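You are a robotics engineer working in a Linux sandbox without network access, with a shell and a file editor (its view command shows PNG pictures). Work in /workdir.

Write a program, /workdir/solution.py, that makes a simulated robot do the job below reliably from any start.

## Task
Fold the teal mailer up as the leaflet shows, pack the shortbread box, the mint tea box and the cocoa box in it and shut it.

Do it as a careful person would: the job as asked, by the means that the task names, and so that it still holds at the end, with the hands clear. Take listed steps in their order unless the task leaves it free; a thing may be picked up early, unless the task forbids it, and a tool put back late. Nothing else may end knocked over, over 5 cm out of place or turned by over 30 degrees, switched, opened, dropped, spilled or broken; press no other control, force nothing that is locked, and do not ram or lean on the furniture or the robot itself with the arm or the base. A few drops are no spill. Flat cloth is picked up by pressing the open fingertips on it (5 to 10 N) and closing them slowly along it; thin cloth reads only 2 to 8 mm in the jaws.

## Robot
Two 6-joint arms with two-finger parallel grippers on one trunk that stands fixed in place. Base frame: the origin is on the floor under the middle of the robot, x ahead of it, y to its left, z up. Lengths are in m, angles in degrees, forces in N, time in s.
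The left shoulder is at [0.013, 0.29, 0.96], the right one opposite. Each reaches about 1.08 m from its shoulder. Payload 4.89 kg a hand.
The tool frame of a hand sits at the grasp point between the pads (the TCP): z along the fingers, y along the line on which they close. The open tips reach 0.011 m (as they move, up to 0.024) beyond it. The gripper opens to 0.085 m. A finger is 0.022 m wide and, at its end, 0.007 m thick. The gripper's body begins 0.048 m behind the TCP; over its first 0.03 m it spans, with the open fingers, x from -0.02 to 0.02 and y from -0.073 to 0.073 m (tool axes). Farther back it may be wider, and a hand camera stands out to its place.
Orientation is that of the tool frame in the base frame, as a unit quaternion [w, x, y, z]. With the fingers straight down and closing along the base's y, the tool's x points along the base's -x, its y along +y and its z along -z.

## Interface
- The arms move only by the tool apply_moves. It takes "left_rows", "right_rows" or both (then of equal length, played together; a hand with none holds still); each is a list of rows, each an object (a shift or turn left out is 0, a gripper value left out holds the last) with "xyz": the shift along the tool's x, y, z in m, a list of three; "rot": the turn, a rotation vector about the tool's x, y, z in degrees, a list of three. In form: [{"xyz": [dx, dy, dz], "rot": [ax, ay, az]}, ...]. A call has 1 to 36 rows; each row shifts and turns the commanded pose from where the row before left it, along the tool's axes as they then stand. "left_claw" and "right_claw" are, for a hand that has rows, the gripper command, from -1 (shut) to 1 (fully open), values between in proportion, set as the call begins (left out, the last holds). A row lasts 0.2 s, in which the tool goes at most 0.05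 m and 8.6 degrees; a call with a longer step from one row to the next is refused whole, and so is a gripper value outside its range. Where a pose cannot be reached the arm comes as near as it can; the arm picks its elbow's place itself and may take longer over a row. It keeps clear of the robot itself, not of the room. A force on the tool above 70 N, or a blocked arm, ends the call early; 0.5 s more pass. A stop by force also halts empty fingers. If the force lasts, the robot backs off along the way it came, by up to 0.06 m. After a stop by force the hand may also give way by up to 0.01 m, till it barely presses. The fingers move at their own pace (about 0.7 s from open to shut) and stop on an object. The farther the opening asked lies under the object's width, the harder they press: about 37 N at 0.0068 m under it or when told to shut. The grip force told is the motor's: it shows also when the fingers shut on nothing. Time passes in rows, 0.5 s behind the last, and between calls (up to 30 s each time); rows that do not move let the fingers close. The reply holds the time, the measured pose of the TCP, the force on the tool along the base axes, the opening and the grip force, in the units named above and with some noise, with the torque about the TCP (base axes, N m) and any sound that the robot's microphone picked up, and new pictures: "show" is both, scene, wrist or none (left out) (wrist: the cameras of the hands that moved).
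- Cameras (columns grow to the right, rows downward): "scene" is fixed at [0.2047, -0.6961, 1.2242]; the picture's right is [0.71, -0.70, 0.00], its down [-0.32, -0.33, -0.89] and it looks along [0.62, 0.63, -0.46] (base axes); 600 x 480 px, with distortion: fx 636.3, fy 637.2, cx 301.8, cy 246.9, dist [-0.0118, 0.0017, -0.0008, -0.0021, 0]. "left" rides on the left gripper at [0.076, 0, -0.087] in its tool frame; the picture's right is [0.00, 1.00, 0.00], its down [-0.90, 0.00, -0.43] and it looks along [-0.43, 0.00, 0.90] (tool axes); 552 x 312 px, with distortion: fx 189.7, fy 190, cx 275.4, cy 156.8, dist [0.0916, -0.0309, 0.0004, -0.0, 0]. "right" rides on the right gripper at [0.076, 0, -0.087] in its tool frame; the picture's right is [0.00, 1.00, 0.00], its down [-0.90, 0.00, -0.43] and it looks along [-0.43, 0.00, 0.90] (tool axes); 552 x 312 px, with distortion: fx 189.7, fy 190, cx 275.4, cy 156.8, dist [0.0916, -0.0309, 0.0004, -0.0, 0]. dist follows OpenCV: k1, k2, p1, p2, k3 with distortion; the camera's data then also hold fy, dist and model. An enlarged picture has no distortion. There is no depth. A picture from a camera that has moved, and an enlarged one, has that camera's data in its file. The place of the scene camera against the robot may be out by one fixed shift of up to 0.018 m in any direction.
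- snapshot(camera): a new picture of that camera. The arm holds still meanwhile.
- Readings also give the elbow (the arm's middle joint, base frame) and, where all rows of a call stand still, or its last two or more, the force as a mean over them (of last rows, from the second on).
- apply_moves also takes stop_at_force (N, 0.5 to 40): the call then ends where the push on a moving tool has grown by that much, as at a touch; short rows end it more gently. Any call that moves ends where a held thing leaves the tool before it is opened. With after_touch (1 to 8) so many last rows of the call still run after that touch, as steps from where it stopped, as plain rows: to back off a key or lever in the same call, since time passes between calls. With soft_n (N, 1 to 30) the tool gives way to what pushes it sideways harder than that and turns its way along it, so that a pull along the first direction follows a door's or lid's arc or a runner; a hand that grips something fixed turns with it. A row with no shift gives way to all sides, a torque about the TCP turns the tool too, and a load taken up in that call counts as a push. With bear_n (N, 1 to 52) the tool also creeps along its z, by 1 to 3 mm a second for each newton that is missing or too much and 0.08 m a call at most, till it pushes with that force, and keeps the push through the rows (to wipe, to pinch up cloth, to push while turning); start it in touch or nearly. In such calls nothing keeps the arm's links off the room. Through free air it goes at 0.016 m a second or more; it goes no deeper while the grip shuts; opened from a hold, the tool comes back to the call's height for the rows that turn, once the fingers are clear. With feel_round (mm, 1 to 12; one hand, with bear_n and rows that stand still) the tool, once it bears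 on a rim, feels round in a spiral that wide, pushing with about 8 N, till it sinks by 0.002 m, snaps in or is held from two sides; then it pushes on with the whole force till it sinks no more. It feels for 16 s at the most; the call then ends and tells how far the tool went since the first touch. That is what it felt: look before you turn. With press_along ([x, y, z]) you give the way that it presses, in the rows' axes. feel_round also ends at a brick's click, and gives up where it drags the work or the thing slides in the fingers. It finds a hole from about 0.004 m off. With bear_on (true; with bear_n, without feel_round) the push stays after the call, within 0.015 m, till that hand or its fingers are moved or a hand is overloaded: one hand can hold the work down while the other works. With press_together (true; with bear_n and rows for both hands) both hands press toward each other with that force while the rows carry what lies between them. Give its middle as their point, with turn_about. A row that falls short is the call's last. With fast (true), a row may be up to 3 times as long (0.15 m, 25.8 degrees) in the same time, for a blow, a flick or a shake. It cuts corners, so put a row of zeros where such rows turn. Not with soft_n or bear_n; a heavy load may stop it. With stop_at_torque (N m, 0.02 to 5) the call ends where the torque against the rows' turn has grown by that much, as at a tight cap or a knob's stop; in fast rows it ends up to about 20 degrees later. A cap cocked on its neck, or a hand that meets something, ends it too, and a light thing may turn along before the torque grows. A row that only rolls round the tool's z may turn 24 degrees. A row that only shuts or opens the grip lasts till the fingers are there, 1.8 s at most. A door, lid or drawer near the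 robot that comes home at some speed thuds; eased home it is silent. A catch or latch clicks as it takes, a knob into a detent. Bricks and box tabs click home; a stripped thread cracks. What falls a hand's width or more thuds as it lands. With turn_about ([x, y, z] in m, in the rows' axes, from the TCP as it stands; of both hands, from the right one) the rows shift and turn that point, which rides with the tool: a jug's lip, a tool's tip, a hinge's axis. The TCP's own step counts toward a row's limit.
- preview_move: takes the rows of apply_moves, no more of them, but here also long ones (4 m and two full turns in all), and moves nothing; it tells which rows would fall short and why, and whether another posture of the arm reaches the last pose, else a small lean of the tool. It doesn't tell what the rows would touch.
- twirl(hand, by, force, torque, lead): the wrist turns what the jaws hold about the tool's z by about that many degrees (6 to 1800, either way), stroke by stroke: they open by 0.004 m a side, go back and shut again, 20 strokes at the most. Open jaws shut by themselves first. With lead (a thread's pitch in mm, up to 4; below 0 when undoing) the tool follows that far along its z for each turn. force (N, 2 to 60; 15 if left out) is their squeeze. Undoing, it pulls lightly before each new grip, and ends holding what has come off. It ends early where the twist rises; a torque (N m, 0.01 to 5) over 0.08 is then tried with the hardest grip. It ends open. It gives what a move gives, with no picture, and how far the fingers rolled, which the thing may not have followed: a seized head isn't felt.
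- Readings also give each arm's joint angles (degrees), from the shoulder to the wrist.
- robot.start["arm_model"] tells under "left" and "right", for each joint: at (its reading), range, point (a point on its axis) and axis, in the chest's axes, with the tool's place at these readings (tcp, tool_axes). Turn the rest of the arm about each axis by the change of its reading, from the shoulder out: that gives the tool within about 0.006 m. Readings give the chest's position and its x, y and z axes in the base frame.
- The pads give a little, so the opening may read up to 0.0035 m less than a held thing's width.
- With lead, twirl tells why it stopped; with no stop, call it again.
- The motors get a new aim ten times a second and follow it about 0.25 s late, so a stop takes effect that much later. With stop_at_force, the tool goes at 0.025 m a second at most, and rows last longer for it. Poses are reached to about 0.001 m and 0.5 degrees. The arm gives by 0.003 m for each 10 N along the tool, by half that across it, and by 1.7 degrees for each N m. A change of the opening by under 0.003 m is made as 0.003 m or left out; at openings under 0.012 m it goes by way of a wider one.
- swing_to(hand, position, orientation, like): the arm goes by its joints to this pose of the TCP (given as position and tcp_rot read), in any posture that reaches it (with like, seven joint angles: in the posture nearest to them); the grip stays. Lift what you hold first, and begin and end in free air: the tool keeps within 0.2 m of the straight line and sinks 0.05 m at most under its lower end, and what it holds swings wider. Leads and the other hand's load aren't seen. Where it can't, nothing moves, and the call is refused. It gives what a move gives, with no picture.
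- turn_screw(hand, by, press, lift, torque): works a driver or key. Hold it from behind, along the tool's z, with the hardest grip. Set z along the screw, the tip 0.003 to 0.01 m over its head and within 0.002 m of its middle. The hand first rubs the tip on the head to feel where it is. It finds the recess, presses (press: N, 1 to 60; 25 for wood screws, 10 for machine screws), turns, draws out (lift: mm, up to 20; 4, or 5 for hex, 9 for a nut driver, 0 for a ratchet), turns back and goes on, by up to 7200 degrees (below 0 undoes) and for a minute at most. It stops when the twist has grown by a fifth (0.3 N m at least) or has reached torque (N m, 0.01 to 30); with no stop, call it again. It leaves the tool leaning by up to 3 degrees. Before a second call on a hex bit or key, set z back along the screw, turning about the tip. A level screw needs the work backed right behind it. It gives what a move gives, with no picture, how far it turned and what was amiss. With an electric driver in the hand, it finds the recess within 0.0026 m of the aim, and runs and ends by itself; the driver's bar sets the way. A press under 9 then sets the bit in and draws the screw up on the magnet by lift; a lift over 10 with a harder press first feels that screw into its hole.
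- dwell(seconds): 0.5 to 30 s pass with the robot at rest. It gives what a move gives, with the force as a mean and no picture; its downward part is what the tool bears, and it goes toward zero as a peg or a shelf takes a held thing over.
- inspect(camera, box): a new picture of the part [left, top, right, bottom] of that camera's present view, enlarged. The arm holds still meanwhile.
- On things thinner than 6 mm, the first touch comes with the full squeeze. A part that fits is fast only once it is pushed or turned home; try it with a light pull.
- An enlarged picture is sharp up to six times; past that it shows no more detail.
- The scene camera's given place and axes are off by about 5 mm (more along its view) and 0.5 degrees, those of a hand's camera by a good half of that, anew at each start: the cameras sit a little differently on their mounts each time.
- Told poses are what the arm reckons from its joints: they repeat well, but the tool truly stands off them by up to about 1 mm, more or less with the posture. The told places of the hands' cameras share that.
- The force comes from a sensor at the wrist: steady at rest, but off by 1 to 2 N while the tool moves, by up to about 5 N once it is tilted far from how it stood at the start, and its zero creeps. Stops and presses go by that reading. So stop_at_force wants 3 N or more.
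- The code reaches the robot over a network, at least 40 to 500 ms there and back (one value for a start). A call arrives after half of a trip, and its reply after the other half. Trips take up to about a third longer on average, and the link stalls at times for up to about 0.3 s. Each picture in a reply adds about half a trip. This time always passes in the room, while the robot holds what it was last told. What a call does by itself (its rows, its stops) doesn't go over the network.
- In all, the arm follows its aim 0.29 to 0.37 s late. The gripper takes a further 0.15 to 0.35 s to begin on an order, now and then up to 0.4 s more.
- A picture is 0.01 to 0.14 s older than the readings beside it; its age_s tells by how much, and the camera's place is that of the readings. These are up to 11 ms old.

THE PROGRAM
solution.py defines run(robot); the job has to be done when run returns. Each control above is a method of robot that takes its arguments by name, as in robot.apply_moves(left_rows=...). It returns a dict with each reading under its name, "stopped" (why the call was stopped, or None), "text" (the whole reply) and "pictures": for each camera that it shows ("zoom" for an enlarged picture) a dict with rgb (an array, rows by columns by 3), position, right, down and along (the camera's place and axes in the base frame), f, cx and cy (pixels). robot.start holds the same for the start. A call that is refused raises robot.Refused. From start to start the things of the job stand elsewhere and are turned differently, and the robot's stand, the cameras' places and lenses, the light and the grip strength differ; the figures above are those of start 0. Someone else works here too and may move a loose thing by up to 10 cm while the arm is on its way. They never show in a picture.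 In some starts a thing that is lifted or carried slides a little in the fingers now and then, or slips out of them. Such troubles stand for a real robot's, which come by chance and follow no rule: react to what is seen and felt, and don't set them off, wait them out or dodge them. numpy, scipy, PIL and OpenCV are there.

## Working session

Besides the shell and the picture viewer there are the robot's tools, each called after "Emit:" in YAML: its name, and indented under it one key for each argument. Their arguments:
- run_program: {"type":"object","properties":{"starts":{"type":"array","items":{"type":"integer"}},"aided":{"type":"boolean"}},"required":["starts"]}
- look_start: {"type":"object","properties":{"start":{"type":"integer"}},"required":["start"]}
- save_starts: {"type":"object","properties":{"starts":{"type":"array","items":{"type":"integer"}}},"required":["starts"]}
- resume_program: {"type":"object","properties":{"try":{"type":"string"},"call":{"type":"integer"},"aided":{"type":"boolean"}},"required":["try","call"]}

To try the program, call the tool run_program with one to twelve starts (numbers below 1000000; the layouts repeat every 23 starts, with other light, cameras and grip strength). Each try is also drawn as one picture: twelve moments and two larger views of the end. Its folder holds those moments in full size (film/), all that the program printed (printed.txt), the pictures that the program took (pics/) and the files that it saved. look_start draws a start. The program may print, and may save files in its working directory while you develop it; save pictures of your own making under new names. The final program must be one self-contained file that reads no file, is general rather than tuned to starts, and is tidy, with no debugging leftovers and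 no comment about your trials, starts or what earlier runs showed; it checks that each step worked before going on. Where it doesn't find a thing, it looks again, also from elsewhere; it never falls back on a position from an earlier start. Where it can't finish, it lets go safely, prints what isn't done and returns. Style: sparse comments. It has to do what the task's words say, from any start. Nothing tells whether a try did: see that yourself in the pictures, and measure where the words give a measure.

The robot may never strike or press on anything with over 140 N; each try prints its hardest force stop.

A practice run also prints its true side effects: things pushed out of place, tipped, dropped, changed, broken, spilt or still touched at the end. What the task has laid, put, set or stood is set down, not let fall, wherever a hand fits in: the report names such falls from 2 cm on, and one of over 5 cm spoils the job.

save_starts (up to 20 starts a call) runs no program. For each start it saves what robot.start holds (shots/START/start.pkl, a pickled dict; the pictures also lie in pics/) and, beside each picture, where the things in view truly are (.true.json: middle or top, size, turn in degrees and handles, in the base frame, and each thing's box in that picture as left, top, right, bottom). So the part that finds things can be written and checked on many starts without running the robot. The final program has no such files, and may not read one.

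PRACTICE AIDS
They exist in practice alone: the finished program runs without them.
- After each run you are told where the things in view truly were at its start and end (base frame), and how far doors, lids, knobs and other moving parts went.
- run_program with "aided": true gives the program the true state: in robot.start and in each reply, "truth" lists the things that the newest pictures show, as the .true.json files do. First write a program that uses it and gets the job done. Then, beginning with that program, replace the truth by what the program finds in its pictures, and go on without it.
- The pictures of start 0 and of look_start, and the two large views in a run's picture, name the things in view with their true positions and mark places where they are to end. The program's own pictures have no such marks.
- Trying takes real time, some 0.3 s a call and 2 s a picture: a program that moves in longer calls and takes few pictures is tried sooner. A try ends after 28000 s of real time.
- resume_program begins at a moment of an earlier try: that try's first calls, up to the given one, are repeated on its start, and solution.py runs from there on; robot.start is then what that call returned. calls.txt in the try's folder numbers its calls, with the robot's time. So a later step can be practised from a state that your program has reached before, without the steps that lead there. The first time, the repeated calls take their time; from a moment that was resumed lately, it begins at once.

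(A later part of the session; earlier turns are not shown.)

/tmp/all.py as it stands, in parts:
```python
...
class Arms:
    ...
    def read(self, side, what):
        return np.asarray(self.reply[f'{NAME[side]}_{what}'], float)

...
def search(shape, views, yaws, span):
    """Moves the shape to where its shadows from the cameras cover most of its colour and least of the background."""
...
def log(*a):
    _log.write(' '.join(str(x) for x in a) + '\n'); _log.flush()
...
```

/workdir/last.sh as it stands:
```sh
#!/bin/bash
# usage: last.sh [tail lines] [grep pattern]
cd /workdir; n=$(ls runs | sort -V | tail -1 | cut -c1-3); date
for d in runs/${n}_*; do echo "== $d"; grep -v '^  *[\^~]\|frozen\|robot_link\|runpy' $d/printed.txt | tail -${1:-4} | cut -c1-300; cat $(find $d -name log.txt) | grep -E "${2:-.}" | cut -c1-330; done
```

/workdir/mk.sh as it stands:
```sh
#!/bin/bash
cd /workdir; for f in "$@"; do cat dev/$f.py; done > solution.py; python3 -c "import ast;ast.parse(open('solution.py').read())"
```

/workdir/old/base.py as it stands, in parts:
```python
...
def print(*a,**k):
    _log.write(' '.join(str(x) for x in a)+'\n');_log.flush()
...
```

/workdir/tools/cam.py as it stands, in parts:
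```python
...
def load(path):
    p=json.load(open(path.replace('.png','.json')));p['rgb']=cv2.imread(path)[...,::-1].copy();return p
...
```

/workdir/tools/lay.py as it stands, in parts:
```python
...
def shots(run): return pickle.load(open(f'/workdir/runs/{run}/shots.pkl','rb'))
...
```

```bash
cd /workdir; ./last.sh 3 . | cut -c1-220
```

```text
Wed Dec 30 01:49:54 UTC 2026
== runs/068_start59
 897.7 locate      [699.0, 55.9, -89.9] err [1.0, -1.1, 0.1] bw=90 l=-20/-20 fw=89/90 rbe=90 rfe=85/90 lbe=90 lfe=90/90 row=90 low=89/90 rwt=90/93 lwt=88/94 riw=90/86 liw=90/86 tf=53/53 rlw=98/97 llw=97/95 0.82
 903.5 . pinched     L [-0. -1. -0.] 10 R [-3. -2.  0.] 85
 907.3 . slid        L [-1. -0.  0.] 10 R [-3. -2.  0.] 85
 913.8 locate      [683.6, -41.6, -89.4] err [0.6, -1.6, 0.6] l=-24/-20 row=89/90 0.93
 913.8 shown       s [39, 2, 18] y1 t0 m [-52, 4, 21] y0 t0 c [-4, -7, 20] y1 t0 [0.4, 0.53, 0.68]
 928.4 . lid 42      L [-0. -5. 25.] 21 R [-2.  2.  1.] 64
 933.2 . lid off     L [-0. -5. 25.] 21 R [-1.  2.  2.] 64
 939.2 . wedged      L [-0. -5. 25.] 21 R [-1. -3.  2.] 64
 941.4 . entered     L [-0. -4. 25.] 21 R [-0. -3.  6.] 65
 943.3 . down        L [-0. -5. 25.] 21 R [-0.  1.  5.] 64
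 949.3 . released    L [-0. -4. 25.] 21 R [-0.  0.  0.] 64
 959.0 . pressed     L [ 0. -1. -0.] 20 R [-0.  0.  2.] 0
 963.7 . pressed     L [ 0. -1.  0.] 20 R [-0.  0.  2.] 0
 969.6 locate      [683.8, -41.5, -89.7] err [0.8, -0.5, 0.3] bw=92 l=90/90 tf=91/90 0.94
 973.6 locate      [683.4, -40.8, -90.1] err [0.4, 0.2, -0.1] bw=91/91 rwt=86/93 lwt=85/94
DONE
```

View /workdir/runs/068_start59/film.png

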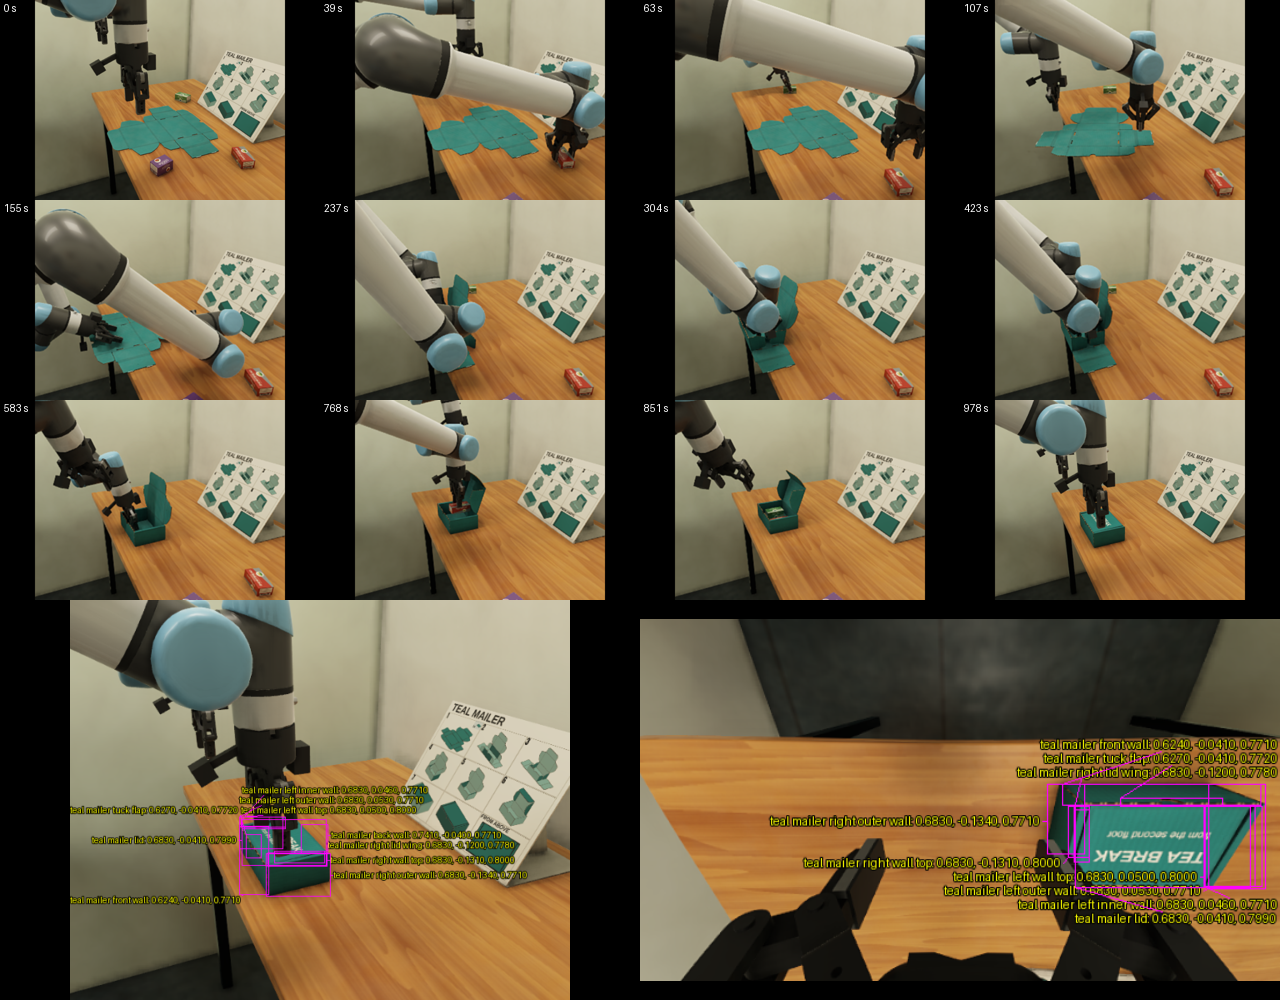

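```bash
cd /workdir; ./mk.sh core shape see eyes port fold shut job dbg t7
```

```text
(no output)
```

Emit:
run_program:
  starts: [59,50,33,3,8,55,60,63]
  aided: true

```text
start 59: the program ran to its end; ended at 948 s after 416 calls; force stops 0; side effects: none; picture: runs/069_start59/film.png
truly, at the start (base frame, m): teal mailer middle [0.84, -0.057, 0.741], turned 89.0 degrees; shortbread box middle [0.925, -0.35, 0.755], turned 73.0 degrees; teal mailer inside top [0.836, -0.057, 0.743], turned 89.0 degrees; mint tea box middle [1.001, 0.193, 0.758], turned -64.0 degrees; cocoa box middle [0.665, -0.282, 0.757], turned -165.0 degrees; teal mailer left lid wing middle [0.662, -0.158, 0.741], turned to 0.0 degrees (shut 90.0, open 0.0); teal mailer left back ear middle [0.751, -0.172, 0.741], turned to 0.0 degrees (shut 90.0, open 0.0); teal mailer tuck flap middle [0.581, -0.052, 0.741], turned to -0.0 degrees (shut 90.0, open 0.0); teal mailer lid middle [0.665, -0.054, 0.741], turned to -0.0 degrees (shut 90.0, open 0.0); teal mailer left inner wall middle [0.837, -0.245, 0.741], turned to 0.0 degrees (shut 90.0, open 0.0); teal mailer left wall top middle [0.837, -0.213, 0.741], turned to 0.0 degrees (shut 90.0, open 0.0); teal mailer right lid wing middle [0.665, 0.05, 0.741], turned to 0.0 degrees (shut 90.0, open 0.0); teal mailer left outer wall middle [0.838, -0.18, 0.741], turned to -0.0 degrees (shut 90.0, open 0.0); teal mailer back wall middle [0.751, -0.055, 0.741], turned to -0.0 degrees (shut 90.0, open 0.0); teal mailer right back ear middle [0.755, 0.061, 0.741], turned to 0.0 degrees (shut 90.0, open 0.0); teal mailer right inner wall middle [0.843, 0.131, 0.741], turned to 0.0 degrees (shut 90.0, open 0.0)
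truly, at the end (base frame, m): teal mailer middle [0.683, -0.042, 0.741], turned -90.0 degrees; teal mailer left wall top middle [0.683, 0.048, 0.8], turned to 93.1 degrees (shut 90.0, open 0.0); teal mailer right wall top middle [0.683, -0.132, 0.8], turned to 93.7 degrees (shut 90.0, open 0.0); teal mailer left outer wall middle [0.683, 0.052, 0.771], turned to 89.6 degrees (shut 90.0, open 0.0); teal mailer right outer wall middle [0.683, -0.135, 0.771], turned to 89.6 degrees (shut 90.0, open 0.0); teal mailer right lid wing middle [0.683, -0.122, 0.777], turned to 94.7 degrees (shut 90.0, open 0.0); teal mailer left inner wall middle [0.683, 0.045, 0.771], turned to 86.5 degrees (shut 90.0, open 0.0); teal mailer right inner wall middle [0.683, -0.129, 0.771], turned to 86.2 degrees (shut 90.0, open 0.0); teal mailer lid middle [0.684, -0.042, 0.799], turned to 90.3 degrees (shut 90.0, open 0.0); teal mailer tuck flap middle [0.627, -0.042, 0.771], turned to 89.3 degrees (shut 90.0, open 0.0); teal mailer front wall middle [0.624, -0.042, 0.771], turned to 89.3 degrees (shut 90.0, open 0.0); teal mailer back wall middle [0.742, -0.042, 0.771], turned to 91.1 degrees (shut 90.0, open 0.0)
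truly, parts that move: teal mailer left lid wing turns from 90 (shut) to 0 (open) degrees: 0 at the start, 0 to 161.5 on the way, 95.1 at the end; teal mailer left back ear turns from 90 (shut) to 0 (open) degrees: 0 at the start, -68.2 to 167.7 on the way, 89.5 at the end; teal mailer tuck flap turns from 90 (shut) to 0 (open) degrees: -0 at the start, -1.4 to 111.7 on the way, 89.3 at the end; teal mailer lid turns from 90 (shut) to 0 (open) degrees: -0 at the start, -35.7 to 90.3 on the way, 90.3 at the end; teal mailer left inner wall turns from 90 (shut) to 0 (open) degrees: 0 at the start, -0.4 to 111.6 on the way, 86.5 at the end; teal mailer left wall top turns from 90 (shut) to 0 (open) degrees: 0 at the start, -1.6 to 110.9 on the way, 93.1 at the end; teal mailer right lid wing turns from 90 (shut) to 0 (open) degrees: 0 at the start, 0 to 160.9 on the way, 94.7 at the end; teal mailer left outer wall turns from 90 (shut) to 0 (open) degrees: -0 at the start, -1 to 90.6 on the way, 89.6 at the end
The mailer is folded, packed and shut.

start 50: the program ran to its end; ended at 884 s after 380 calls; force stops 0; side effects: none; picture: runs/069_start50/film.png
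truly, at the start (base frame, m): teal mailer middle [0.864, -0.104, 0.741], turned 127.0 degrees; shortbread box middle [0.666, -0.47, 0.755], turned 80.0 degrees; teal mailer inside top [0.861, -0.107, 0.743], turned 127.0 degrees; mint tea box middle [0.907, 0.116, 0.758], turned -88.0 degrees; cocoa box middle [0.867, -0.406, 0.757], turned 103.0 degrees; teal mailer tuck flap middle [0.658, -0.26, 0.741], turned to 0.0 degrees (shut 90.0, open 0.0); teal mailer left lid wing middle [0.786, -0.293, 0.741], turned to 0.0 degrees (shut 90.0, open 0.0); teal mailer right inner wall middle [0.751, 0.046, 0.742], turned to 0.0 degrees (shut 90.0, open 0.0); teal mailer right back ear middle [0.725, -0.064, 0.741], turned to 0.0 degrees (shut 90.0, open 0.0); teal mailer right lid wing middle [0.661, -0.128, 0.742], turned to 0.0 degrees (shut 90.0, open 0.0); teal mailer right wall top middle [0.77, 0.02, 0.742], turned to 0.0 degrees (shut 90.0, open 0.0); teal mailer lid middle [0.724, -0.21, 0.741], turned to -0.0 degrees (shut 90.0, open 0.0); teal mailer right outer wall middle [0.79, -0.006, 0.742], turned to 0.0 degrees (shut 90.0, open 0.0); teal mailer left back ear middle [0.865, -0.249, 0.741], turned to 0.0 degrees (shut 90.0, open 0.0); teal mailer right front ear middle [0.864, 0.041, 0.741], turned to -0.0 degrees (shut 90.0, open 0.0); teal mailer back wall middle [0.794, -0.158, 0.741], turned to -0.0 degrees (shut 90.0, open 0.0)
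truly, at the end (base frame, m): teal mailer middle [0.682, -0.041, 0.741], turned -90.0 degrees; shortbread box middle [0.686, -0.089, 0.758], turned 1.0 degrees; teal mailer inside top [0.686, -0.041, 0.743], turned -90.0 degrees; mint tea box middle [0.685, 0.007, 0.761], turned 0.0 degrees; cocoa box middle [0.645, -0.42, 0.757], turned -180.0 degrees; teal mailer right wall top middle [0.683, -0.131, 0.8], turned to 94.6 degrees (shut 90.0, open 0.0); teal mailer right outer wall middle [0.683, -0.135, 0.771], turned to 89.6 degrees (shut 90.0, open 0.0); teal mailer right lid wing middle [0.743, -0.121, 0.863], turned to 94.5 degrees (shut 90.0, open 0.0); teal mailer right inner wall middle [0.683, -0.128, 0.771], turned to 85.4 degrees (shut 90.0, open 0.0); teal mailer right back ear middle [0.716, -0.131, 0.77], turned to 89.5 degrees (shut 90.0, open 0.0); teal mailer tuck flap middle [0.77, -0.04, 0.93], turned to 49.6 degrees (shut 90.0, open 0.0); teal mailer left lid wing middle [0.742, 0.04, 0.863], turned to 94.7 degrees (shut 90.0, open 0.0); teal mailer lid middle [0.762, -0.041, 0.854], turned to -20.7 degrees (shut 90.0, open 0.0); teal mailer left wall top middle [0.681, 0.049, 0.8], turned to 94.6 degrees (shut 90.0, open 0.0); teal mailer front wall middle [0.623, -0.041, 0.771], turned to 90.5 degrees (shut 90.0, open 0.0); teal mailer back wall middle [0.741, -0.041, 0.771], turned to 89.6 degrees (shut 90.0, open 0.0)
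truly, parts that move: teal mailer tuck flap turns from 90 (shut) to 0 (open) degrees: 0 at the start, -1.3 to 92.5 on the way, 49.6 at the end; teal mailer left lid wing turns from 90 (shut) to 0 (open) degrees: 0 at the start, 0 to 162.6 on the way, 94.7 at the end; teal mailer right inner wall turns from 90 (shut) to 0 (open) degrees: 0 at the start, -0.1 to 108.3 on the way, 85.4 at the end; teal mailer right back ear turns from 90 (shut) to 0 (open) degrees: 0 at the start, -63.6 to 164.4 on the way, 89.5 at the end; teal mailer right lid wing turns from 90 (shut) to 0 (open) degrees: 0 at the start, 0 to 160.3 on the way, 94.5 at the end; teal mailer right wall top turns from 90 (shut) to 0 (open) degrees: 0 at the start, -0.5 to 114.2 on the way, 94.6 at the end; teal mailer lid turns from 90 (shut) to 0 (open) degrees: -0 at the start, -25.7 to 11.7 on the way, -20.7 at the end; teal mailer right outer wall turns from 90 (shut) to 0 (open) degrees: 0 at the start, -0.5 to 89.9 on the way, 89.6 at the end
Stopped: the right hand cannot reach [673. -43. 867.]. Not done: pack the three boxes; shut the lid

start 33: the program ran to its end; ended at 1049 s after 406 calls; force stops 0; side effects: none; picture: runs/069_start33/film.png
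truly, at the start (base frame, m): teal mailer middle [0.749, -0.035, 0.741], turned -104.0 degrees; shortbread box middle [0.964, -0.442, 0.755], turned -15.0 degrees; teal mailer inside top [0.753, -0.036, 0.743], turned -104.0 degrees; mint tea box middle [0.855, 0.222, 0.758], turned 72.0 degrees; cocoa box middle [0.815, -0.327, 0.757], turned 82.0 degrees; teal mailer left front ear middle [0.693, 0.099, 0.741], turned to -0.0 degrees (shut 90.0, open 0.0); teal mailer front wall middle [0.663, -0.013, 0.741], turned to 0.0 degrees (shut 90.0, open 0.0); teal mailer left wall top middle [0.787, 0.117, 0.741], turned to 0.0 degrees (shut 90.0, open 0.0); teal mailer left inner wall middle [0.795, 0.148, 0.741], turned to 0.0 degrees (shut 90.0, open 0.0); teal mailer left outer wall middle [0.779, 0.085, 0.741], turned to -0.0 degrees (shut 90.0, open 0.0)
truly, at the end (base frame, m): teal mailer middle [0.683, -0.044, 0.741], turned -90.0 degrees; teal mailer left wall top middle [0.682, 0.047, 0.8], turned to 93.7 degrees (shut 90.0, open 0.0); teal mailer right wall top middle [0.683, -0.134, 0.8], turned to 94.1 degrees (shut 90.0, open 0.0); teal mailer left outer wall middle [0.682, 0.05, 0.771], turned to 89.6 degrees (shut 90.0, open 0.0); teal mailer right outer wall middle [0.683, -0.137, 0.771], turned to 89.6 degrees (shut 90.0, open 0.0); teal mailer right lid wing middle [0.683, -0.124, 0.778], turned to 95.2 degrees (shut 90.0, open 0.0); teal mailer left inner wall middle [0.682, 0.043, 0.771], turned to 86.3 degrees (shut 90.0, open 0.0); teal mailer right inner wall middle [0.683, -0.13, 0.771], turned to 85.9 degrees (shut 90.0, open 0.0); teal mailer lid middle [0.683, -0.044, 0.799], turned to 90.1 degrees (shut 90.0, open 0.0); teal mailer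 tuck flap middle [0.626, -0.044, 0.772], turned to 89.5 degrees (shut 90.0, open 0.0); teal mailer front wall middle [0.624, -0.044, 0.771], turned to 89.2 degrees (shut 90.0, open 0.0); teal mailer back wall middle [0.741, -0.043, 0.771], turned to 91.1 degrees (shut 90.0, open 0.0)
truly, parts that move: teal mailer left front ear turns from 90 (shut) to 0 (open) degrees: -0 at the start, -73.9 to 168.1 on the way, 89.7 at the end; teal mailer front wall turns from 90 (shut) to 0 (open) degrees: 0 at the start, -0.8 to 159.7 on the way, 89.2 at the end; teal mailer left wall top turns from 90 (shut) to 0 (open) degrees: 0 at the start, 0 to 116.1 on the way, 93.7 at the end; teal mailer left inner wall turns from 90 (shut) to 0 (open) degrees: 0 at the start, 0 to 108.5 on the way, 86.3 at the end; teal mailer left outer wall turns from 90 (shut) to 0 (open) degrees: -0 at the start, -0 to 90.6 on the way, 89.6 at the end; teal mailer right inner wall turns from 90 (shut) to 0 (open) degrees: 0 at the start, 0 to 108.9 on the way, 85.9 at the end; teal mailer right wall top turns from 90 (shut) to 0 (open) degrees: 0 at the start, 0 to 113.6 on the way, 94.1 at the end; teal mailer right front ear turns from 90 (shut) to 0 (open) degrees: -0 at the start, -73.1 to 168 on the way, 89.5 at the end
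The mailer is folded, packed and shut.

start 3: the program ran to its end; ended at 861 s after 360 calls; force stops 0; side effects: none; picture: runs/069_start3/film.png
truly, at the start (base frame, m): teal mailer middle [0.763, -0.088, 0.741], turned -95.0 degrees; shortbread box middle [0.899, -0.443, 0.755], turned -106.0 degrees; teal mailer inside top [0.767, -0.088, 0.743], turned -95.0 degrees; mint tea box middle [0.939, 0.235, 0.758], turned 176.0 degrees; cocoa box middle [1.045, -0.369, 0.757], turned 88.0 degrees; teal mailer right inner wall middle [0.748, -0.275, 0.741], turned to 0.0 degrees (shut 90.0, open 0.0); teal mailer right wall top middle [0.75, -0.243, 0.741], turned to 0.0 degrees (shut 90.0, open 0.0); teal mailer right front ear middle [0.667, -0.196, 0.741], turned to -0.0 degrees (shut 90.0, open 0.0); teal mailer right outer wall middle [0.753, -0.21, 0.741], turned to -0.0 degrees (shut 90.0, open 0.0); teal mailer right back ear middle [0.841, -0.21, 0.741], turned to 0.0 degrees (shut 90.0, open 0.0); teal mailer left front ear middle [0.686, 0.035, 0.741], turned to -0.0 degrees (shut 90.0, open 0.0); teal mailer left inner wall middle [0.779, 0.1, 0.741], turned to 0.0 degrees (shut 90.0, open 0.0); teal mailer left wall top middle [0.776, 0.068, 0.741], turned to 0.0 degrees (shut 90.0, open 0.0); teal mailer left outer wall middle [0.773, 0.035, 0.741], turned to -0.0 degrees (shut 90.0, open 0.0); teal mailer front wall middle [0.675, -0.08, 0.741], turned to 0.0 degrees (shut 90.0, open 0.0); teal mailer right lid wing middle [0.931, -0.206, 0.741], turned to 0.0 degrees (shut 90.0, open 0.0)
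truly, at the end (base frame, m): teal mailer middle [0.719, -0.041, 0.741], turned -90.0 degrees; teal mailer left wall top middle [0.719, 0.049, 0.8], turned to 93.8 degrees (shut 90.0, open 0.0); teal mailer right wall top middle [0.719, -0.132, 0.8], turned to 94.0 degrees (shut 90.0, open 0.0); teal mailer left outer wall middle [0.719, 0.052, 0.771], turned to 89.6 degrees (shut 90.0, open 0.0); teal mailer right outer wall middle [0.719, -0.135, 0.771], turned to 89.6 degrees (shut 90.0, open 0.0); teal mailer left inner wall middle [0.719, 0.045, 0.771], turned to 86.2 degrees (shut 90.0, open 0.0); teal mailer right lid wing middle [0.718, -0.122, 0.777], turned to 94.9 degrees (shut 90.0, open 0.0); teal mailer lid middle [0.719, -0.041, 0.799], turned to 90.4 degrees (shut 90.0, open 0.0); teal mailer front wall middle [0.659, -0.041, 0.771], turned to 89.2 degrees (shut 90.0, open 0.0); teal mailer tuck flap middle [0.662, -0.041, 0.771], turned to 89.2 degrees (shut 90.0, open 0.0); teal mailer back wall middle [0.777, -0.042, 0.771], turned to 91.2 degrees (shut 90.0, open 0.0)
truly, parts that move: teal mailer right inner wall turns from 90 (shut) to 0 (open) degrees: 0 at the start, 0 to 108.4 on the way, 86.1 at the end; teal mailer right wall top turns from 90 (shut) to 0 (open) degrees: 0 at the start, 0 to 115.5 on the way, 94 at the end; teal mailer right front ear turns from 90 (shut) to 0 (open) degrees: -0 at the start, -73.4 to 167.7 on the way, 89.5 at the end; teal mailer right outer wall turns from 90 (shut) to 0 (open) degrees: -0 at the start, -0 to 90.5 on the way, 89.6 at the end; teal mailer right back ear turns from 90 (shut) to 0 (open) degrees: 0 at the start, -66.1 to 167.3 on the way, 89.5 at the end; teal mailer left front ear turns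 from 90 (shut) to 0 (open) degrees: -0 at the start, -74.7 to 170.1 on the way, 89.5 at the end; teal mailer left inner wall turns from 90 (shut) to 0 (open) degrees: 0 at the start, 0 to 110.3 on the way, 86.2 at the end; teal mailer left wall top turns from 90 (shut) to 0 (open) degrees: 0 at the start, 0 to 116.4 on the way, 93.8 at the end
The mailer is folded, packed and shut.

start 8: the program ran to its end; ended at 874 s after 372 calls; force stops 0; side effects: none; picture: runs/069_start8/film.png
truly, at the start (base frame, m): teal mailer middle [0.766, -0.25, 0.741], turned -62.0 degrees; shortbread box middle [0.749, -0.477, 0.755], turned 170.0 degrees; teal mailer inside top [0.769, -0.248, 0.743], turned -62.0 degrees; mint tea box middle [0.839, 0.257, 0.758], turned -38.0 degrees; cocoa box middle [0.983, -0.348, 0.757], turned 75.0 degrees; teal mailer right front ear middle [0.744, -0.393, 0.741], turned to -0.0 degrees (shut 90.0, open 0.0); teal mailer front wall middle [0.688, -0.292, 0.741], turned to 0.0 degrees (shut 90.0, open 0.0); teal mailer left inner wall middle [0.676, -0.084, 0.741], turned to 0.0 degrees (shut 90.0, open 0.0); teal mailer left wall top middle [0.692, -0.113, 0.741], turned to 0.0 degrees (shut 90.0, open 0.0); teal mailer left front ear middle [0.634, -0.189, 0.741], turned to -0.0 degrees (shut 90.0, open 0.0); teal mailer right outer wall middle [0.824, -0.358, 0.741], turned to -0.0 degrees (shut 90.0, open 0.0); teal mailer right wall top middle [0.839, -0.387, 0.741], turned to 0.0 degrees (shut 90.0, open 0.0); teal mailer right inner wall middle [0.855, -0.416, 0.741], turned to 0.0 degrees (shut 90.0, open 0.0); teal mailer left outer wall middle [0.707, -0.142, 0.741], turned to -0.0 degrees (shut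 90.0, open 0.0); teal mailer left back ear middle [0.787, -0.106, 0.741], turned to 0.0 degrees (shut 90.0, open 0.0)
truly, at the end (base frame, m): teal mailer middle [0.719, -0.038, 0.741], turned -90.0 degrees; teal mailer right wall top middle [0.719, -0.128, 0.8], turned to 94.7 degrees (shut 90.0, open 0.0); teal mailer left wall top middle [0.719, 0.052, 0.8], turned to 93.6 degrees (shut 90.0, open 0.0); teal mailer right outer wall middle [0.719, -0.131, 0.771], turned to 89.6 degrees (shut 90.0, open 0.0); teal mailer left outer wall middle [0.719, 0.056, 0.771], turned to 89.6 degrees (shut 90.0, open 0.0); teal mailer right lid wing middle [0.718, -0.118, 0.778], turned to 95.0 degrees (shut 90.0, open 0.0); teal mailer left inner wall middle [0.719, 0.049, 0.771], turned to 86.1 degrees (shut 90.0, open 0.0); teal mailer lid middle [0.719, -0.038, 0.799], turned to 89.9 degrees (shut 90.0, open 0.0); teal mailer tuck flap middle [0.662, -0.038, 0.772], turned to 89.7 degrees (shut 90.0, open 0.0); teal mailer front wall middle [0.659, -0.038, 0.771], turned to 89.2 degrees (shut 90.0, open 0.0); teal mailer back wall middle [0.777, -0.038, 0.771], turned to 91.2 degrees (shut 90.0, open 0.0)
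truly, parts that move: teal mailer right front ear turns from 90 (shut) to 0 (open) degrees: -0 at the start, -73.9 to 168.4 on the way, 89.5 at the end; teal mailer front wall turns from 90 (shut) to 0 (open) degrees: 0 at the start, -0.9 to 159.9 on the way, 89.2 at the end; teal mailer left inner wall turns from 90 (shut) to 0 (open) degrees: 0 at the start, 0 to 110 on the way, 86.1 at the end; teal mailer left wall top turns from 90 (shut) to 0 (open) degrees: 0 at the start, 0 to 114.8 on the way, 93.6 at the end; teal mailer left front ear turns from 90 (shut) to 0 (open) degrees: -0 at the start, -74.5 to 169 on the way, 89.5 at the end; teal mailer right outer wall turns from 90 (shut) to 0 (open) degrees: -0 at the start, -0 to 90.5 on the way, 89.6 at the end; teal mailer right wall top turns from 90 (shut) to 0 (open) degrees: 0 at the start, 0 to 115.3 on the way, 94.7 at the end; teal mailer right inner wall turns from 90 (shut) to 0 (open) degrees: 0 at the start, 0 to 98.6 on the way, 84.6 at the end
The mailer is folded, packed and shut.

start 55: the program ran to its end; ended at 1018 s after 412 calls; force stops 0; side effects: none; picture: runs/069_start55/film.png
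truly, at the start (base frame, m): teal mailer middle [0.736, -0.182, 0.741], turned 107.0 degrees; shortbread box middle [0.722, -0.429, 0.755], turned 161.0 degrees; teal mailer inside top [0.732, -0.183, 0.743], turned 107.0 degrees; mint tea box middle [0.846, 0.077, 0.758], turned -36.0 degrees; cocoa box middle [0.951, -0.381, 0.757], turned 152.0 degrees; teal mailer right inner wall middle [0.681, -0.002, 0.741], turned to 0.0 degrees (shut 90.0, open 0.0); teal mailer right wall top middle [0.69, -0.033, 0.741], turned to 0.0 degrees (shut 90.0, open 0.0); teal mailer left lid wing middle [0.597, -0.333, 0.741], turned to 0.0 degrees (shut 90.0, open 0.0); teal mailer right outer wall middle [0.7, -0.065, 0.741], turned to -0.0 degrees (shut 90.0, open 0.0); teal mailer right back ear middle [0.618, -0.097, 0.741], turned to 0.0 degrees (shut 90.0, open 0.0); teal mailer tuck flap middle [0.488, -0.258, 0.741], turned to -0.0 degrees (shut 90.0, open 0.0); teal mailer right front ear middle [0.785, -0.046, 0.741], turned to -0.0 degrees (shut 90.0, open 0.0); teal mailer lid middle [0.568, -0.233, 0.741], turned to -0.0 degrees (shut 90.0, open 0.0); teal mailer left back ear middle [0.686, -0.319, 0.741], turned to 0.0 degrees (shut 90.0, open 0.0); teal mailer right lid wing middle [0.536, -0.134, 0.741], turned to 0.0 degrees (shut 90.0, open 0.0); teal mailer back wall middle [0.651, -0.208, 0.741], turned to -0.0 degrees (shut 90.0, open 0.0)
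truly, at the end (base frame, m): teal mailer middle [0.683, -0.039, 0.741], turned -90.0 degrees; teal mailer right wall top middle [0.683, -0.129, 0.8], turned to 94.6 degrees (shut 90.0, open 0.0); teal mailer left wall top middle [0.683, 0.052, 0.8], turned to 94.2 degrees (shut 90.0, open 0.0); teal mailer right outer wall middle [0.683, -0.132, 0.771], turned to 89.6 degrees (shut 90.0, open 0.0); teal mailer left outer wall middle [0.683, 0.055, 0.771], turned to 89.6 degrees (shut 90.0, open 0.0); teal mailer right lid wing middle [0.683, -0.118, 0.778], turned to 96.2 degrees (shut 90.0, open 0.0); teal mailer left inner wall middle [0.683, 0.048, 0.771], turned to 85.0 degrees (shut 90.0, open 0.0); teal mailer lid middle [0.683, -0.039, 0.799], turned to 90.1 degrees (shut 90.0, open 0.0); teal mailer tuck flap middle [0.627, -0.039, 0.772], turned to 89.5 degrees (shut 90.0, open 0.0); teal mailer front wall middle [0.624, -0.039, 0.771], turned to 89.3 degrees (shut 90.0, open 0.0); teal mailer back wall middle [0.741, -0.039, 0.771], turned to 91.1 degrees (shut 90.0, open 0.0)
truly, parts that move: teal mailer right inner wall turns from 90 (shut) to 0 (open) degrees: 0 at the start, 0 to 109.4 on the way, 85.5 at the end; teal mailer right wall top turns from 90 (shut) to 0 (open) degrees: 0 at the start, 0 to 115.3 on the way, 94.6 at the end; teal mailer left lid wing turns from 90 (shut) to 0 (open) degrees: 0 at the start, 0 to 164.3 on the way, 96.7 at the end; teal mailer right outer wall turns from 90 (shut) to 0 (open) degrees: -0 at the start, -0.7 to 90.6 on the way, 89.6 at the end; teal mailer right back ear turns from 90 (shut) to 0 (open) degrees: 0 at the start, -64.1 to 168.6 on the way, 89.5 at the end; teal mailer tuck flap turns from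 90 (shut) to 0 (open) degrees: -0 at the start, -1.3 to 113.3 on the way, 89.5 at the end; teal mailer right front ear turns from 90 (shut) to 0 (open) degrees: -0 at the start, -73.3 to 168 on the way, 89.5 at the end; teal mailer lid turns from 90 (shut) to 0 (open) degrees: -0 at the start, -33.6 to 90.1 on the way, 90.1 at the end
The mailer is folded, packed and shut.

start 60: the program ran to its end; ended at 869 s after 372 calls; force stops 0; side effects: none; picture: runs/069_start60/film.png
truly, at the start (base frame, m): teal mailer middle [0.683, -0.176, 0.741], turned -113.0 degrees; shortbread box middle [0.72, -0.406, 0.755], turned 42.0 degrees; teal mailer inside top [0.687, -0.178, 0.743], turned -113.0 degrees; mint tea box middle [0.96, 0.175, 0.758], turned -144.0 degrees; cocoa box middle [0.86, -0.431, 0.757], turned -46.0 degrees; teal mailer right inner wall middle [0.61, -0.35, 0.741], turned to 0.0 degrees (shut 90.0, open 0.0); teal mailer right wall top middle [0.622, -0.32, 0.741], turned to 0.0 degrees (shut 90.0, open 0.0); teal mailer left front ear middle [0.648, -0.035, 0.741], turned to -0.0 degrees (shut 90.0, open 0.0); teal mailer right back ear middle [0.718, -0.317, 0.741], turned to 0.0 degrees (shut 90.0, open 0.0); teal mailer right outer wall middle [0.635, -0.29, 0.741], turned to -0.0 degrees (shut 90.0, open 0.0); teal mailer right lid wing middle [0.805, -0.341, 0.741], turned to 0.0 degrees (shut 90.0, open 0.0); teal mailer front wall middle [0.602, -0.142, 0.741], turned to 0.0 degrees (shut 90.0, open 0.0); teal mailer left wall top middle [0.744, -0.033, 0.741], turned to 0.0 degrees (shut 90.0, open 0.0); teal mailer left outer wall middle [0.731, -0.063, 0.741], turned to -0.0 degrees (shut 90.0, open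 0.0); teal mailer right front ear middle [0.558, -0.249, 0.741], turned to -0.0 degrees (shut 90.0, open 0.0); teal mailer left inner wall middle [0.757, -0.003, 0.741], turned to 0.0 degrees (shut 90.0, open 0.0)
truly, at the end (base frame, m): teal mailer middle [0.685, -0.042, 0.741], turned -90.0 degrees; shortbread box middle [0.688, -0.09, 0.758], turned 0.0 degrees; teal mailer inside top [0.689, -0.042, 0.743], turned -90.0 degrees; mint tea box middle [0.688, 0.006, 0.761], turned -179.0 degrees; cocoa box middle [0.642, -0.42, 0.757], turned 0.0 degrees; teal mailer right wall top middle [0.685, -0.132, 0.8], turned to 94.1 degrees (shut 90.0, open 0.0); teal mailer right outer wall middle [0.685, -0.136, 0.771], turned to 89.6 degrees (shut 90.0, open 0.0); teal mailer right inner wall middle [0.685, -0.129, 0.771], turned to 86.0 degrees (shut 90.0, open 0.0); teal mailer right lid wing middle [0.746, -0.122, 0.863], turned to 95.0 degrees (shut 90.0, open 0.0); teal mailer right back ear middle [0.718, -0.132, 0.77], turned to 89.5 degrees (shut 90.0, open 0.0); teal mailer tuck flap middle [0.774, -0.042, 0.929], turned to 53.2 degrees (shut 90.0, open 0.0); teal mailer left lid wing middle [0.746, 0.038, 0.863], turned to 94.9 degrees (shut 90.0, open 0.0); teal mailer lid middle [0.766, -0.042, 0.854], turned to -21.4 degrees (shut 90.0, open 0.0); teal mailer left wall top middle [0.684, 0.048, 0.8], turned to 94.4 degrees (shut 90.0, open 0.0); teal mailer front wall middle [0.626, -0.042, 0.771], turned to 90.5 degrees (shut 90.0, open 0.0); teal mailer back wall middle [0.744, -0.042, 0.771], turned to 89.4 degrees (shut 90.0, open 0.0)
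truly, parts that move: teal mailer right inner wall turns from 90 (shut) to 0 (open) degrees: 0 at the start, 0 to 110.8 on the way, 86 at the end; teal mailer right wall top turns from 90 (shut) to 0 (open) degrees: 0 at the start, 0 to 114.5 on the way, 94.1 at the end; teal mailer left front ear turns from 90 (shut) to 0 (open) degrees: -0 at the start, -75.1 to 172 on the way, 89.5 at the end; teal mailer right back ear turns from 90 (shut) to 0 (open) degrees: 0 at the start, -68.3 to 165.6 on the way, 89.5 at the end; teal mailer right outer wall turns from 90 (shut) to 0 (open) degrees: -0 at the start, -0 to 90.6 on the way, 89.6 at the end; teal mailer right lid wing turns from 90 (shut) to 0 (open) degrees: 0 at the start, 0 to 161.2 on the way, 95 at the end; teal mailer front wall turns from 90 (shut) to 0 (open) degrees: 0 at the start, -0.9 to 160 on the way, 90.5 at the end; teal mailer left wall top turns from 90 (shut) to 0 (open) degrees: 0 at the start, 0 to 114.4 on the way, 94.4 at the end
Stopped: the right hand cannot reach [675. -42. 867.]. Not done: pack the three boxes; shut the lid

start 63: the program ran to its end; ended at 989 s after 406 calls; force stops 0; side effects: none; picture: runs/069_start63/film.png
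truly, at the start (base frame, m): teal mailer middle [0.8, -0.004, 0.741], turned 146.0 degrees; shortbread box middle [0.927, -0.259, 0.755], turned 99.0 degrees; teal mailer inside top [0.798, -0.008, 0.743], turned 146.0 degrees; mint tea box middle [0.896, 0.199, 0.758], turned 1.0 degrees; cocoa box middle [0.798, -0.326, 0.757], turned -37.0 degrees; teal mailer tuck flap middle [0.657, -0.22, 0.741], turned to -0.0 degrees (shut 90.0, open 0.0); teal mailer right inner wall middle [0.643, 0.1, 0.741], turned to 0.0 degrees (shut 90.0, open 0.0); teal mailer right lid wing middle [0.616, -0.094, 0.741], turned to 0.0 degrees (shut 90.0, open 0.0); teal mailer lid middle [0.703, -0.15, 0.741], turned to -0.0 degrees (shut 90.0, open 0.0); teal mailer right wall top middle [0.67, 0.082, 0.741], turned to 0.0 degrees (shut 90.0, open 0.0); teal mailer right outer wall middle [0.697, 0.064, 0.741], turned to -0.0 degrees (shut 90.0, open 0.0); teal mailer right front ear middle [0.751, 0.133, 0.741], turned to -0.0 degrees (shut 90.0, open 0.0); teal mailer left lid wing middle [0.789, -0.209, 0.741], turned to 0.0 degrees (shut 90.0, open 0.0); teal mailer right back ear middle [0.655, -0.013, 0.741], turned to 0.0 degrees (shut 90.0, open 0.0); teal mailer back wall middle [0.751, -0.078, 0.741], turned to -0.0 degrees (shut 90.0, open 0.0); teal mailer left back ear middle [0.848, -0.141, 0.741], turned to 0.0 degrees (shut 90.0, open 0.0)
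truly, at the end (base frame, m): teal mailer middle [0.683, -0.04, 0.741], turned -90.0 degrees; teal mailer right wall top middle [0.683, -0.13, 0.8], turned to 94.0 degrees (shut 90.0, open 0.0); teal mailer left wall top middle [0.683, 0.05, 0.8], turned to 94.4 degrees (shut 90.0, open 0.0); teal mailer right outer wall middle [0.683, -0.134, 0.771], turned to 89.6 degrees (shut 90.0, open 0.0); teal mailer left outer wall middle [0.683, 0.053, 0.771], turned to 89.6 degrees (shut 90.0, open 0.0); teal mailer right lid wing middle [0.683, -0.12, 0.777], turned to 96.1 degrees (shut 90.0, open 0.0); teal mailer left inner wall middle [0.683, 0.046, 0.771], turned to 84.9 degrees (shut 90.0, open 0.0); teal mailer lid middle [0.683, -0.04, 0.799], turned to 90.3 degrees (shut 90.0, open 0.0); teal mailer tuck flap middle [0.626, -0.04, 0.772], turned to 89.3 degrees (shut 90.0, open 0.0); teal mailer front wall middle [0.623, -0.04, 0.771], turned to 89.3 degrees (shut 90.0, open 0.0); teal mailer back wall middle [0.741, -0.04, 0.771], turned to 91.1 degrees (shut 90.0, open 0.0)
truly, parts that move: teal mailer tuck flap turns from 90 (shut) to 0 (open) degrees: -0 at the start, -1.2 to 110 on the way, 89.3 at the end; teal mailer right inner wall turns from 90 (shut) to 0 (open) degrees: 0 at the start, 0 to 109 on the way, 86 at the end; teal mailer right lid wing turns from 90 (shut) to 0 (open) degrees: 0 at the start, 0 to 163.2 on the way, 96.1 at the end; teal mailer lid turns from 90 (shut) to 0 (open) degrees: -0 at the start, -36.2 to 90.3 on the way, 90.3 at the end; teal mailer right wall top turns from 90 (shut) to 0 (open) degrees: 0 at the start, 0 to 115.3 on the way, 94 at the end; teal mailer right outer wall turns from 90 (shut) to 0 (open) degrees: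 -0 at the start, -0.3 to 90.5 on the way, 89.6 at the end; teal mailer right front ear turns from 90 (shut) to 0 (open) degrees: -0 at the start, -73.2 to 168.7 on the way, 89.5 at the end; teal mailer left lid wing turns from 90 (shut) to 0 (open) degrees: 0 at the start, 0 to 161.8 on the way, 95.3 at the end
The mailer is folded, packed and shut.
```

```bash
cd /workdir; for s in 50 60; do tail -7 runs/069_start$s/log.txt | cut -c1-200; tail -8 runs/069_start$s/calls.txt; done; grep -E "PROBLEM|blocked|held thing|slip +\[.*[1-9]|MISSED|slip +None" runs/069_*/log.txt | cut -c1-170; python3 - <<'E'
import pickle,numpy as np
np.set_printoptions(precision=2,suppress=True)
for s in (50,60):
    S=pickle.load(open(f'/workdir/runs/069_start{s}/shots.pkl','rb'))
    print(S[-1]['t'],S[-1]['name'],S[-1]['T'],S[-1]['mailer'][0][:3])
E
```

```text
 845.3 cocoa       [641.07, -212.91, -0.38] h 34.0 q 0.97 err [0.1, -0.9, -0.4]
 848.6 cocoa       [639.27, -213.62, 0.06] h 34.0 q 1.0 err [-1.7, -1.6, 0.1]
 855.2 gripped     41.6 7.5 0.7 0.69
 859.2 carried     41.6 6.9 [-0.2, 0.8, -1.3] None
 861.8 set down    0.14 41.6 7.6
 868.4 cocoa       [645.38, -420.01, 0.06] h 34.0 q 1.0 err [-0.6, -0.0, -0.9]
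 875.3 gripped     59.6 7.1 0.63 1.35
373 870.1 s apply_moves
374 872.7 s apply_moves
375 875.3 s apply_moves
376 875.7 s snapshot
377 877.1 s apply_moves
378 878.9 s apply_moves
379 881.4 s apply_moves
380 883.8 s apply_moves
 830.8 cocoa       [649.16, -217.99, 0.49] h 34.0 q 0.91 err [2.2, 0.0, 0.5]
 834.2 cocoa       [647.84, -218.55, 0.04] h 34.0 q 0.88 err [0.8, -0.5, 0.0]
 840.6 gripped     41.2 11.7 0.57 0.78
 844.7 carried     41.2 10.9 [-0.2, -0.1, 0.0] None
 847.2 set down    0.24 41.2 11.8
 853.8 cocoa       [642.4, -421.28, 0.02] h 34.0 q 1.0 err [0.4, -1.3, 0.0]
 860.0 gripped     59.2 11.1 0.63 0.38
365 855.5 s apply_moves
366 858.1 s apply_moves
367 860.0 s apply_moves
368 860.2 s snapshot
369 861.6 s apply_moves
370 863.5 s apply_moves
371 865.9 s apply_moves
372 868.4 s apply_moves
runs/069_start3/log.txt: 673.9 slip        [0.0, 0.0, 0.0] 0.96
runs/069_start3/log.txt: 724.1 slip        [0.0, 0.0, 0.0] 0.96
runs/069_start3/log.txt: 776.5 slip        [0.0, 0.0, 0.0] 0.96
runs/069_start33/log.txt: 779.2 slip        [0.0, 0.0, 0.0] 0.97
runs/069_start33/log.txt: 836.4 slip        [0.0, 0.0, 0.0] 0.96
runs/069_start33/log.txt: 892.6 slip        [0.0, 0.0, 0.0] 0.96
runs/069_start33/log.txt: 898.1 blocked     30.71 stopped in row 18 (right hand): the force on the tool changed by as much as was asked; the commanded pose now lies on th
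runs/069_start33/log.txt: 953.7 slip        [0.0, 0.0, 0.0] 0.97
runs/069_start50/log.txt: 724.6 slip        [0.0, 0.0, 0.0] 0.95
runs/069_start50/log.txt: 775.9 slip        [0.0, 0.0, 0.0] 0.95
runs/069_start50/log.txt: 826.5 carried     56.4 0.2 [0.0, 0.0, -1.1] stopped in row 23 (right hand): the held thing left the tool; the commanded pose is now the measured
runs/069_start55/log.txt: 815.9 slip        [0.0, 0.0, 0.0] 0.97
runs/069_start55/log.txt: 870.9 slip        [0.0, 0.0, 0.0] 0.96
runs/069_start55/log.txt: 925.7 slip        [0.0, 0.0, 0.0] 0.94
runs/069_start59/log.txt: 732.1 slip        [0.0, 0.0, 0.0] 0.95
runs/069_start59/log.txt: 780.7 slip        [0.0, 0.0, 0.0] 0.96
runs/069_start59/log.txt: 826.8 carried     57.2 0.1 [-0.3, 0.7, 0.3] stopped in row 10 (right hand): the held thing left the tool; the commanded pose is now the measured
runs/069_start59/log.txt: 861.8 slip        [0.0, 0.0, 0.0] 0.96
runs/069_start60/log.txt: 709.9 slip        [0.0, 0.0, 0.0] 0.96
runs/069_start60/log.txt: 762.9 slip        [0.0, 0.0, 0.0] 0.96
runs/069_start60/log.txt: 811.7 carried     56.0 0.1 [0.7, -0.2, 0.7] stopped in row 21 (right hand): the held thing left the tool; the commanded pose is now the measured
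runs/069_start63/log.txt: 762.7 slip        [0.0, 0.0, 0.0] 0.97
runs/069_start63/log.txt: 815.8 slip        [0.0, 0.0, 0.0] 0.97
runs/069_start63/log.txt: 863.4 carried     56.8 0.2 [1.4, -0.1, 0.5] stopped in row 8 (right hand): the held thing left the tool; the commanded pose is now the measured 
runs/069_start63/log.txt: 901.2 slip        [0.5, 0.0, 1.5] 0.94
runs/069_start8/log.txt: 685.1 slip        [0.0, 0.0, 0.0] 0.97
runs/069_start8/log.txt: 735.4 slip        [0.0, 0.0, 0.0] 0.96
runs/069_start8/log.txt: 788.1 slip        [0.0, 0.0, 0.0] 0.95
875.3 right [[   0.     1.     0.   644.8]
 [   1.     0.    -0.  -420. ]
 [  -0.     0.    -1.   778.1]
 [   0.     0.     0.     1. ]] [683.57 -41.91 -89.82]
860.0 right [[  -0.01    1.     -0.    642.2 ]
 [   1.      0.01    0.   -420.2 ]
 [   0.     -0.     -1.    777.8 ]
 [   0.      0.      0.      1.  ]] [686.23 -42.3  -89.52]
```

```bash
cd /workdir; python3 - <<'E'
import re,glob
from collections import Counter
for run in ('048','049','050','052','054','055','056','057','058','059','067','069'):
    C=Counter();ev=[]
    for f in sorted(glob.glob(f'runs/{run}_*/log.txt')):
        name=None;g=None
        L=open(f).read().splitlines()
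        for i,l in enumerate(L):
            w=l.split()
            if len(w)<3: continue
            if w[1] in('shortbread','mint','cocoa'): name=w[1]
            if w[1]=='gripped': g=w[2:4]
            if w[1]=='carried':
                ph='pack' if float(w[0])>500 else 'aside'
                C[name,ph]+=1
                if 'held thing' in l: ev.append((f.split('_start')[1][:-8],name,ph,g,re.search(r'row (\d+)',l)[1]))
                elif i+1<len(L) and ' slip ' in L[i+1] and not re.search(r'\[0.0, 0.0, 0.0\]',L[i+1]): ev.append((f.split('_start')[1][:-8],name,'slide',L[i+1].split('slip')[1].strip()))
    if C: print(run,dict(C)); [print('    ',e) for e in ev]
E
```

```text
048 {('cocoa', 'aside'): 6, ('shortbread', 'aside'): 4, ('mint', 'aside'): 6}
049 {('shortbread', 'aside'): 5, ('mint', 'aside'): 6, ('cocoa', 'aside'): 6}
050 {('cocoa', 'aside'): 9, ('mint', 'aside'): 10, ('shortbread', 'pack'): 10, ('mint', 'pack'): 10, ('cocoa', 'pack'): 11, ('shortbread', 'aside'): 6}
     ('31', 'cocoa', 'pack', ['59.5', '5.1'], '8')
     ('41', 'shortbread', 'slide', '[0.0, 0.0, 4.0] 0.91')
     ('41', 'mint', 'slide', '[0.0, 0.0, 18.5] 0.92')
059 {('cocoa', 'aside'): 10, ('mint', 'aside'): 10, ('shortbread', 'pack'): 10, ('mint', 'pack'): 14, ('cocoa', 'pack'): 10, ('shortbread', 'aside'): 6}
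     ('24', 'cocoa', 'slide', '[0.5, 0.0, -0.5] 0.91')
     ('28', 'cocoa', 'slide', '[0.5, 0.0, 4.0] 0.93')
     ('33', 'mint', 'pack', ['44.8', '5.2'], '26')
067 {('cocoa', 'aside'): 10, ('mint', 'aside'): 12, ('shortbread', 'pack'): 11, ('mint', 'pack'): 11, ('cocoa', 'pack'): 11, ('shortbread', 'aside'): 5}
     ('50', 'mint', 'aside', ['44.8', '6.9'], '8')
     ('50', 'mint', 'aside', ['44.4', '7.2'], '9')
     ('50', 'mint', 'slide', '[-3.0, 0.0, 17.0] 0.92')
     ('50', 'cocoa', 'pack', ['59.6', '7.1'], '12')
     ('59', 'shortbread', 'slide', '[1.0, 0.0, 18.5] 0.96')
     ('59', 'shortbread', 'slide', '[-8.5, 0.0, 18.5] 0.86')
     ('64', 'mint', 'slide', '[-0.5, 0.0, 6.0] 0.93')
069 {('mint', 'aside'): 8, ('cocoa', 'aside'): 7, ('shortbread', 'pack'): 8, ('mint', 'pack'): 8, ('cocoa', 'pack'): 13, ('shortbread', 'aside'): 4}
     ('50', 'cocoa', 'pack', ['59.6', '7.4'], '23')
     ('59', 'cocoa', 'pack', ['59.3', '8.3'], '10')
     ('60', 'cocoa', 'pack', ['59.2', '9.0'], '21')
     ('63', 'cocoa', 'pack', ['59.2', '7.3'], '8')
     ('63', 'cocoa', 'slide', '[0.5, 0.0, 1.5] 0.94')
```

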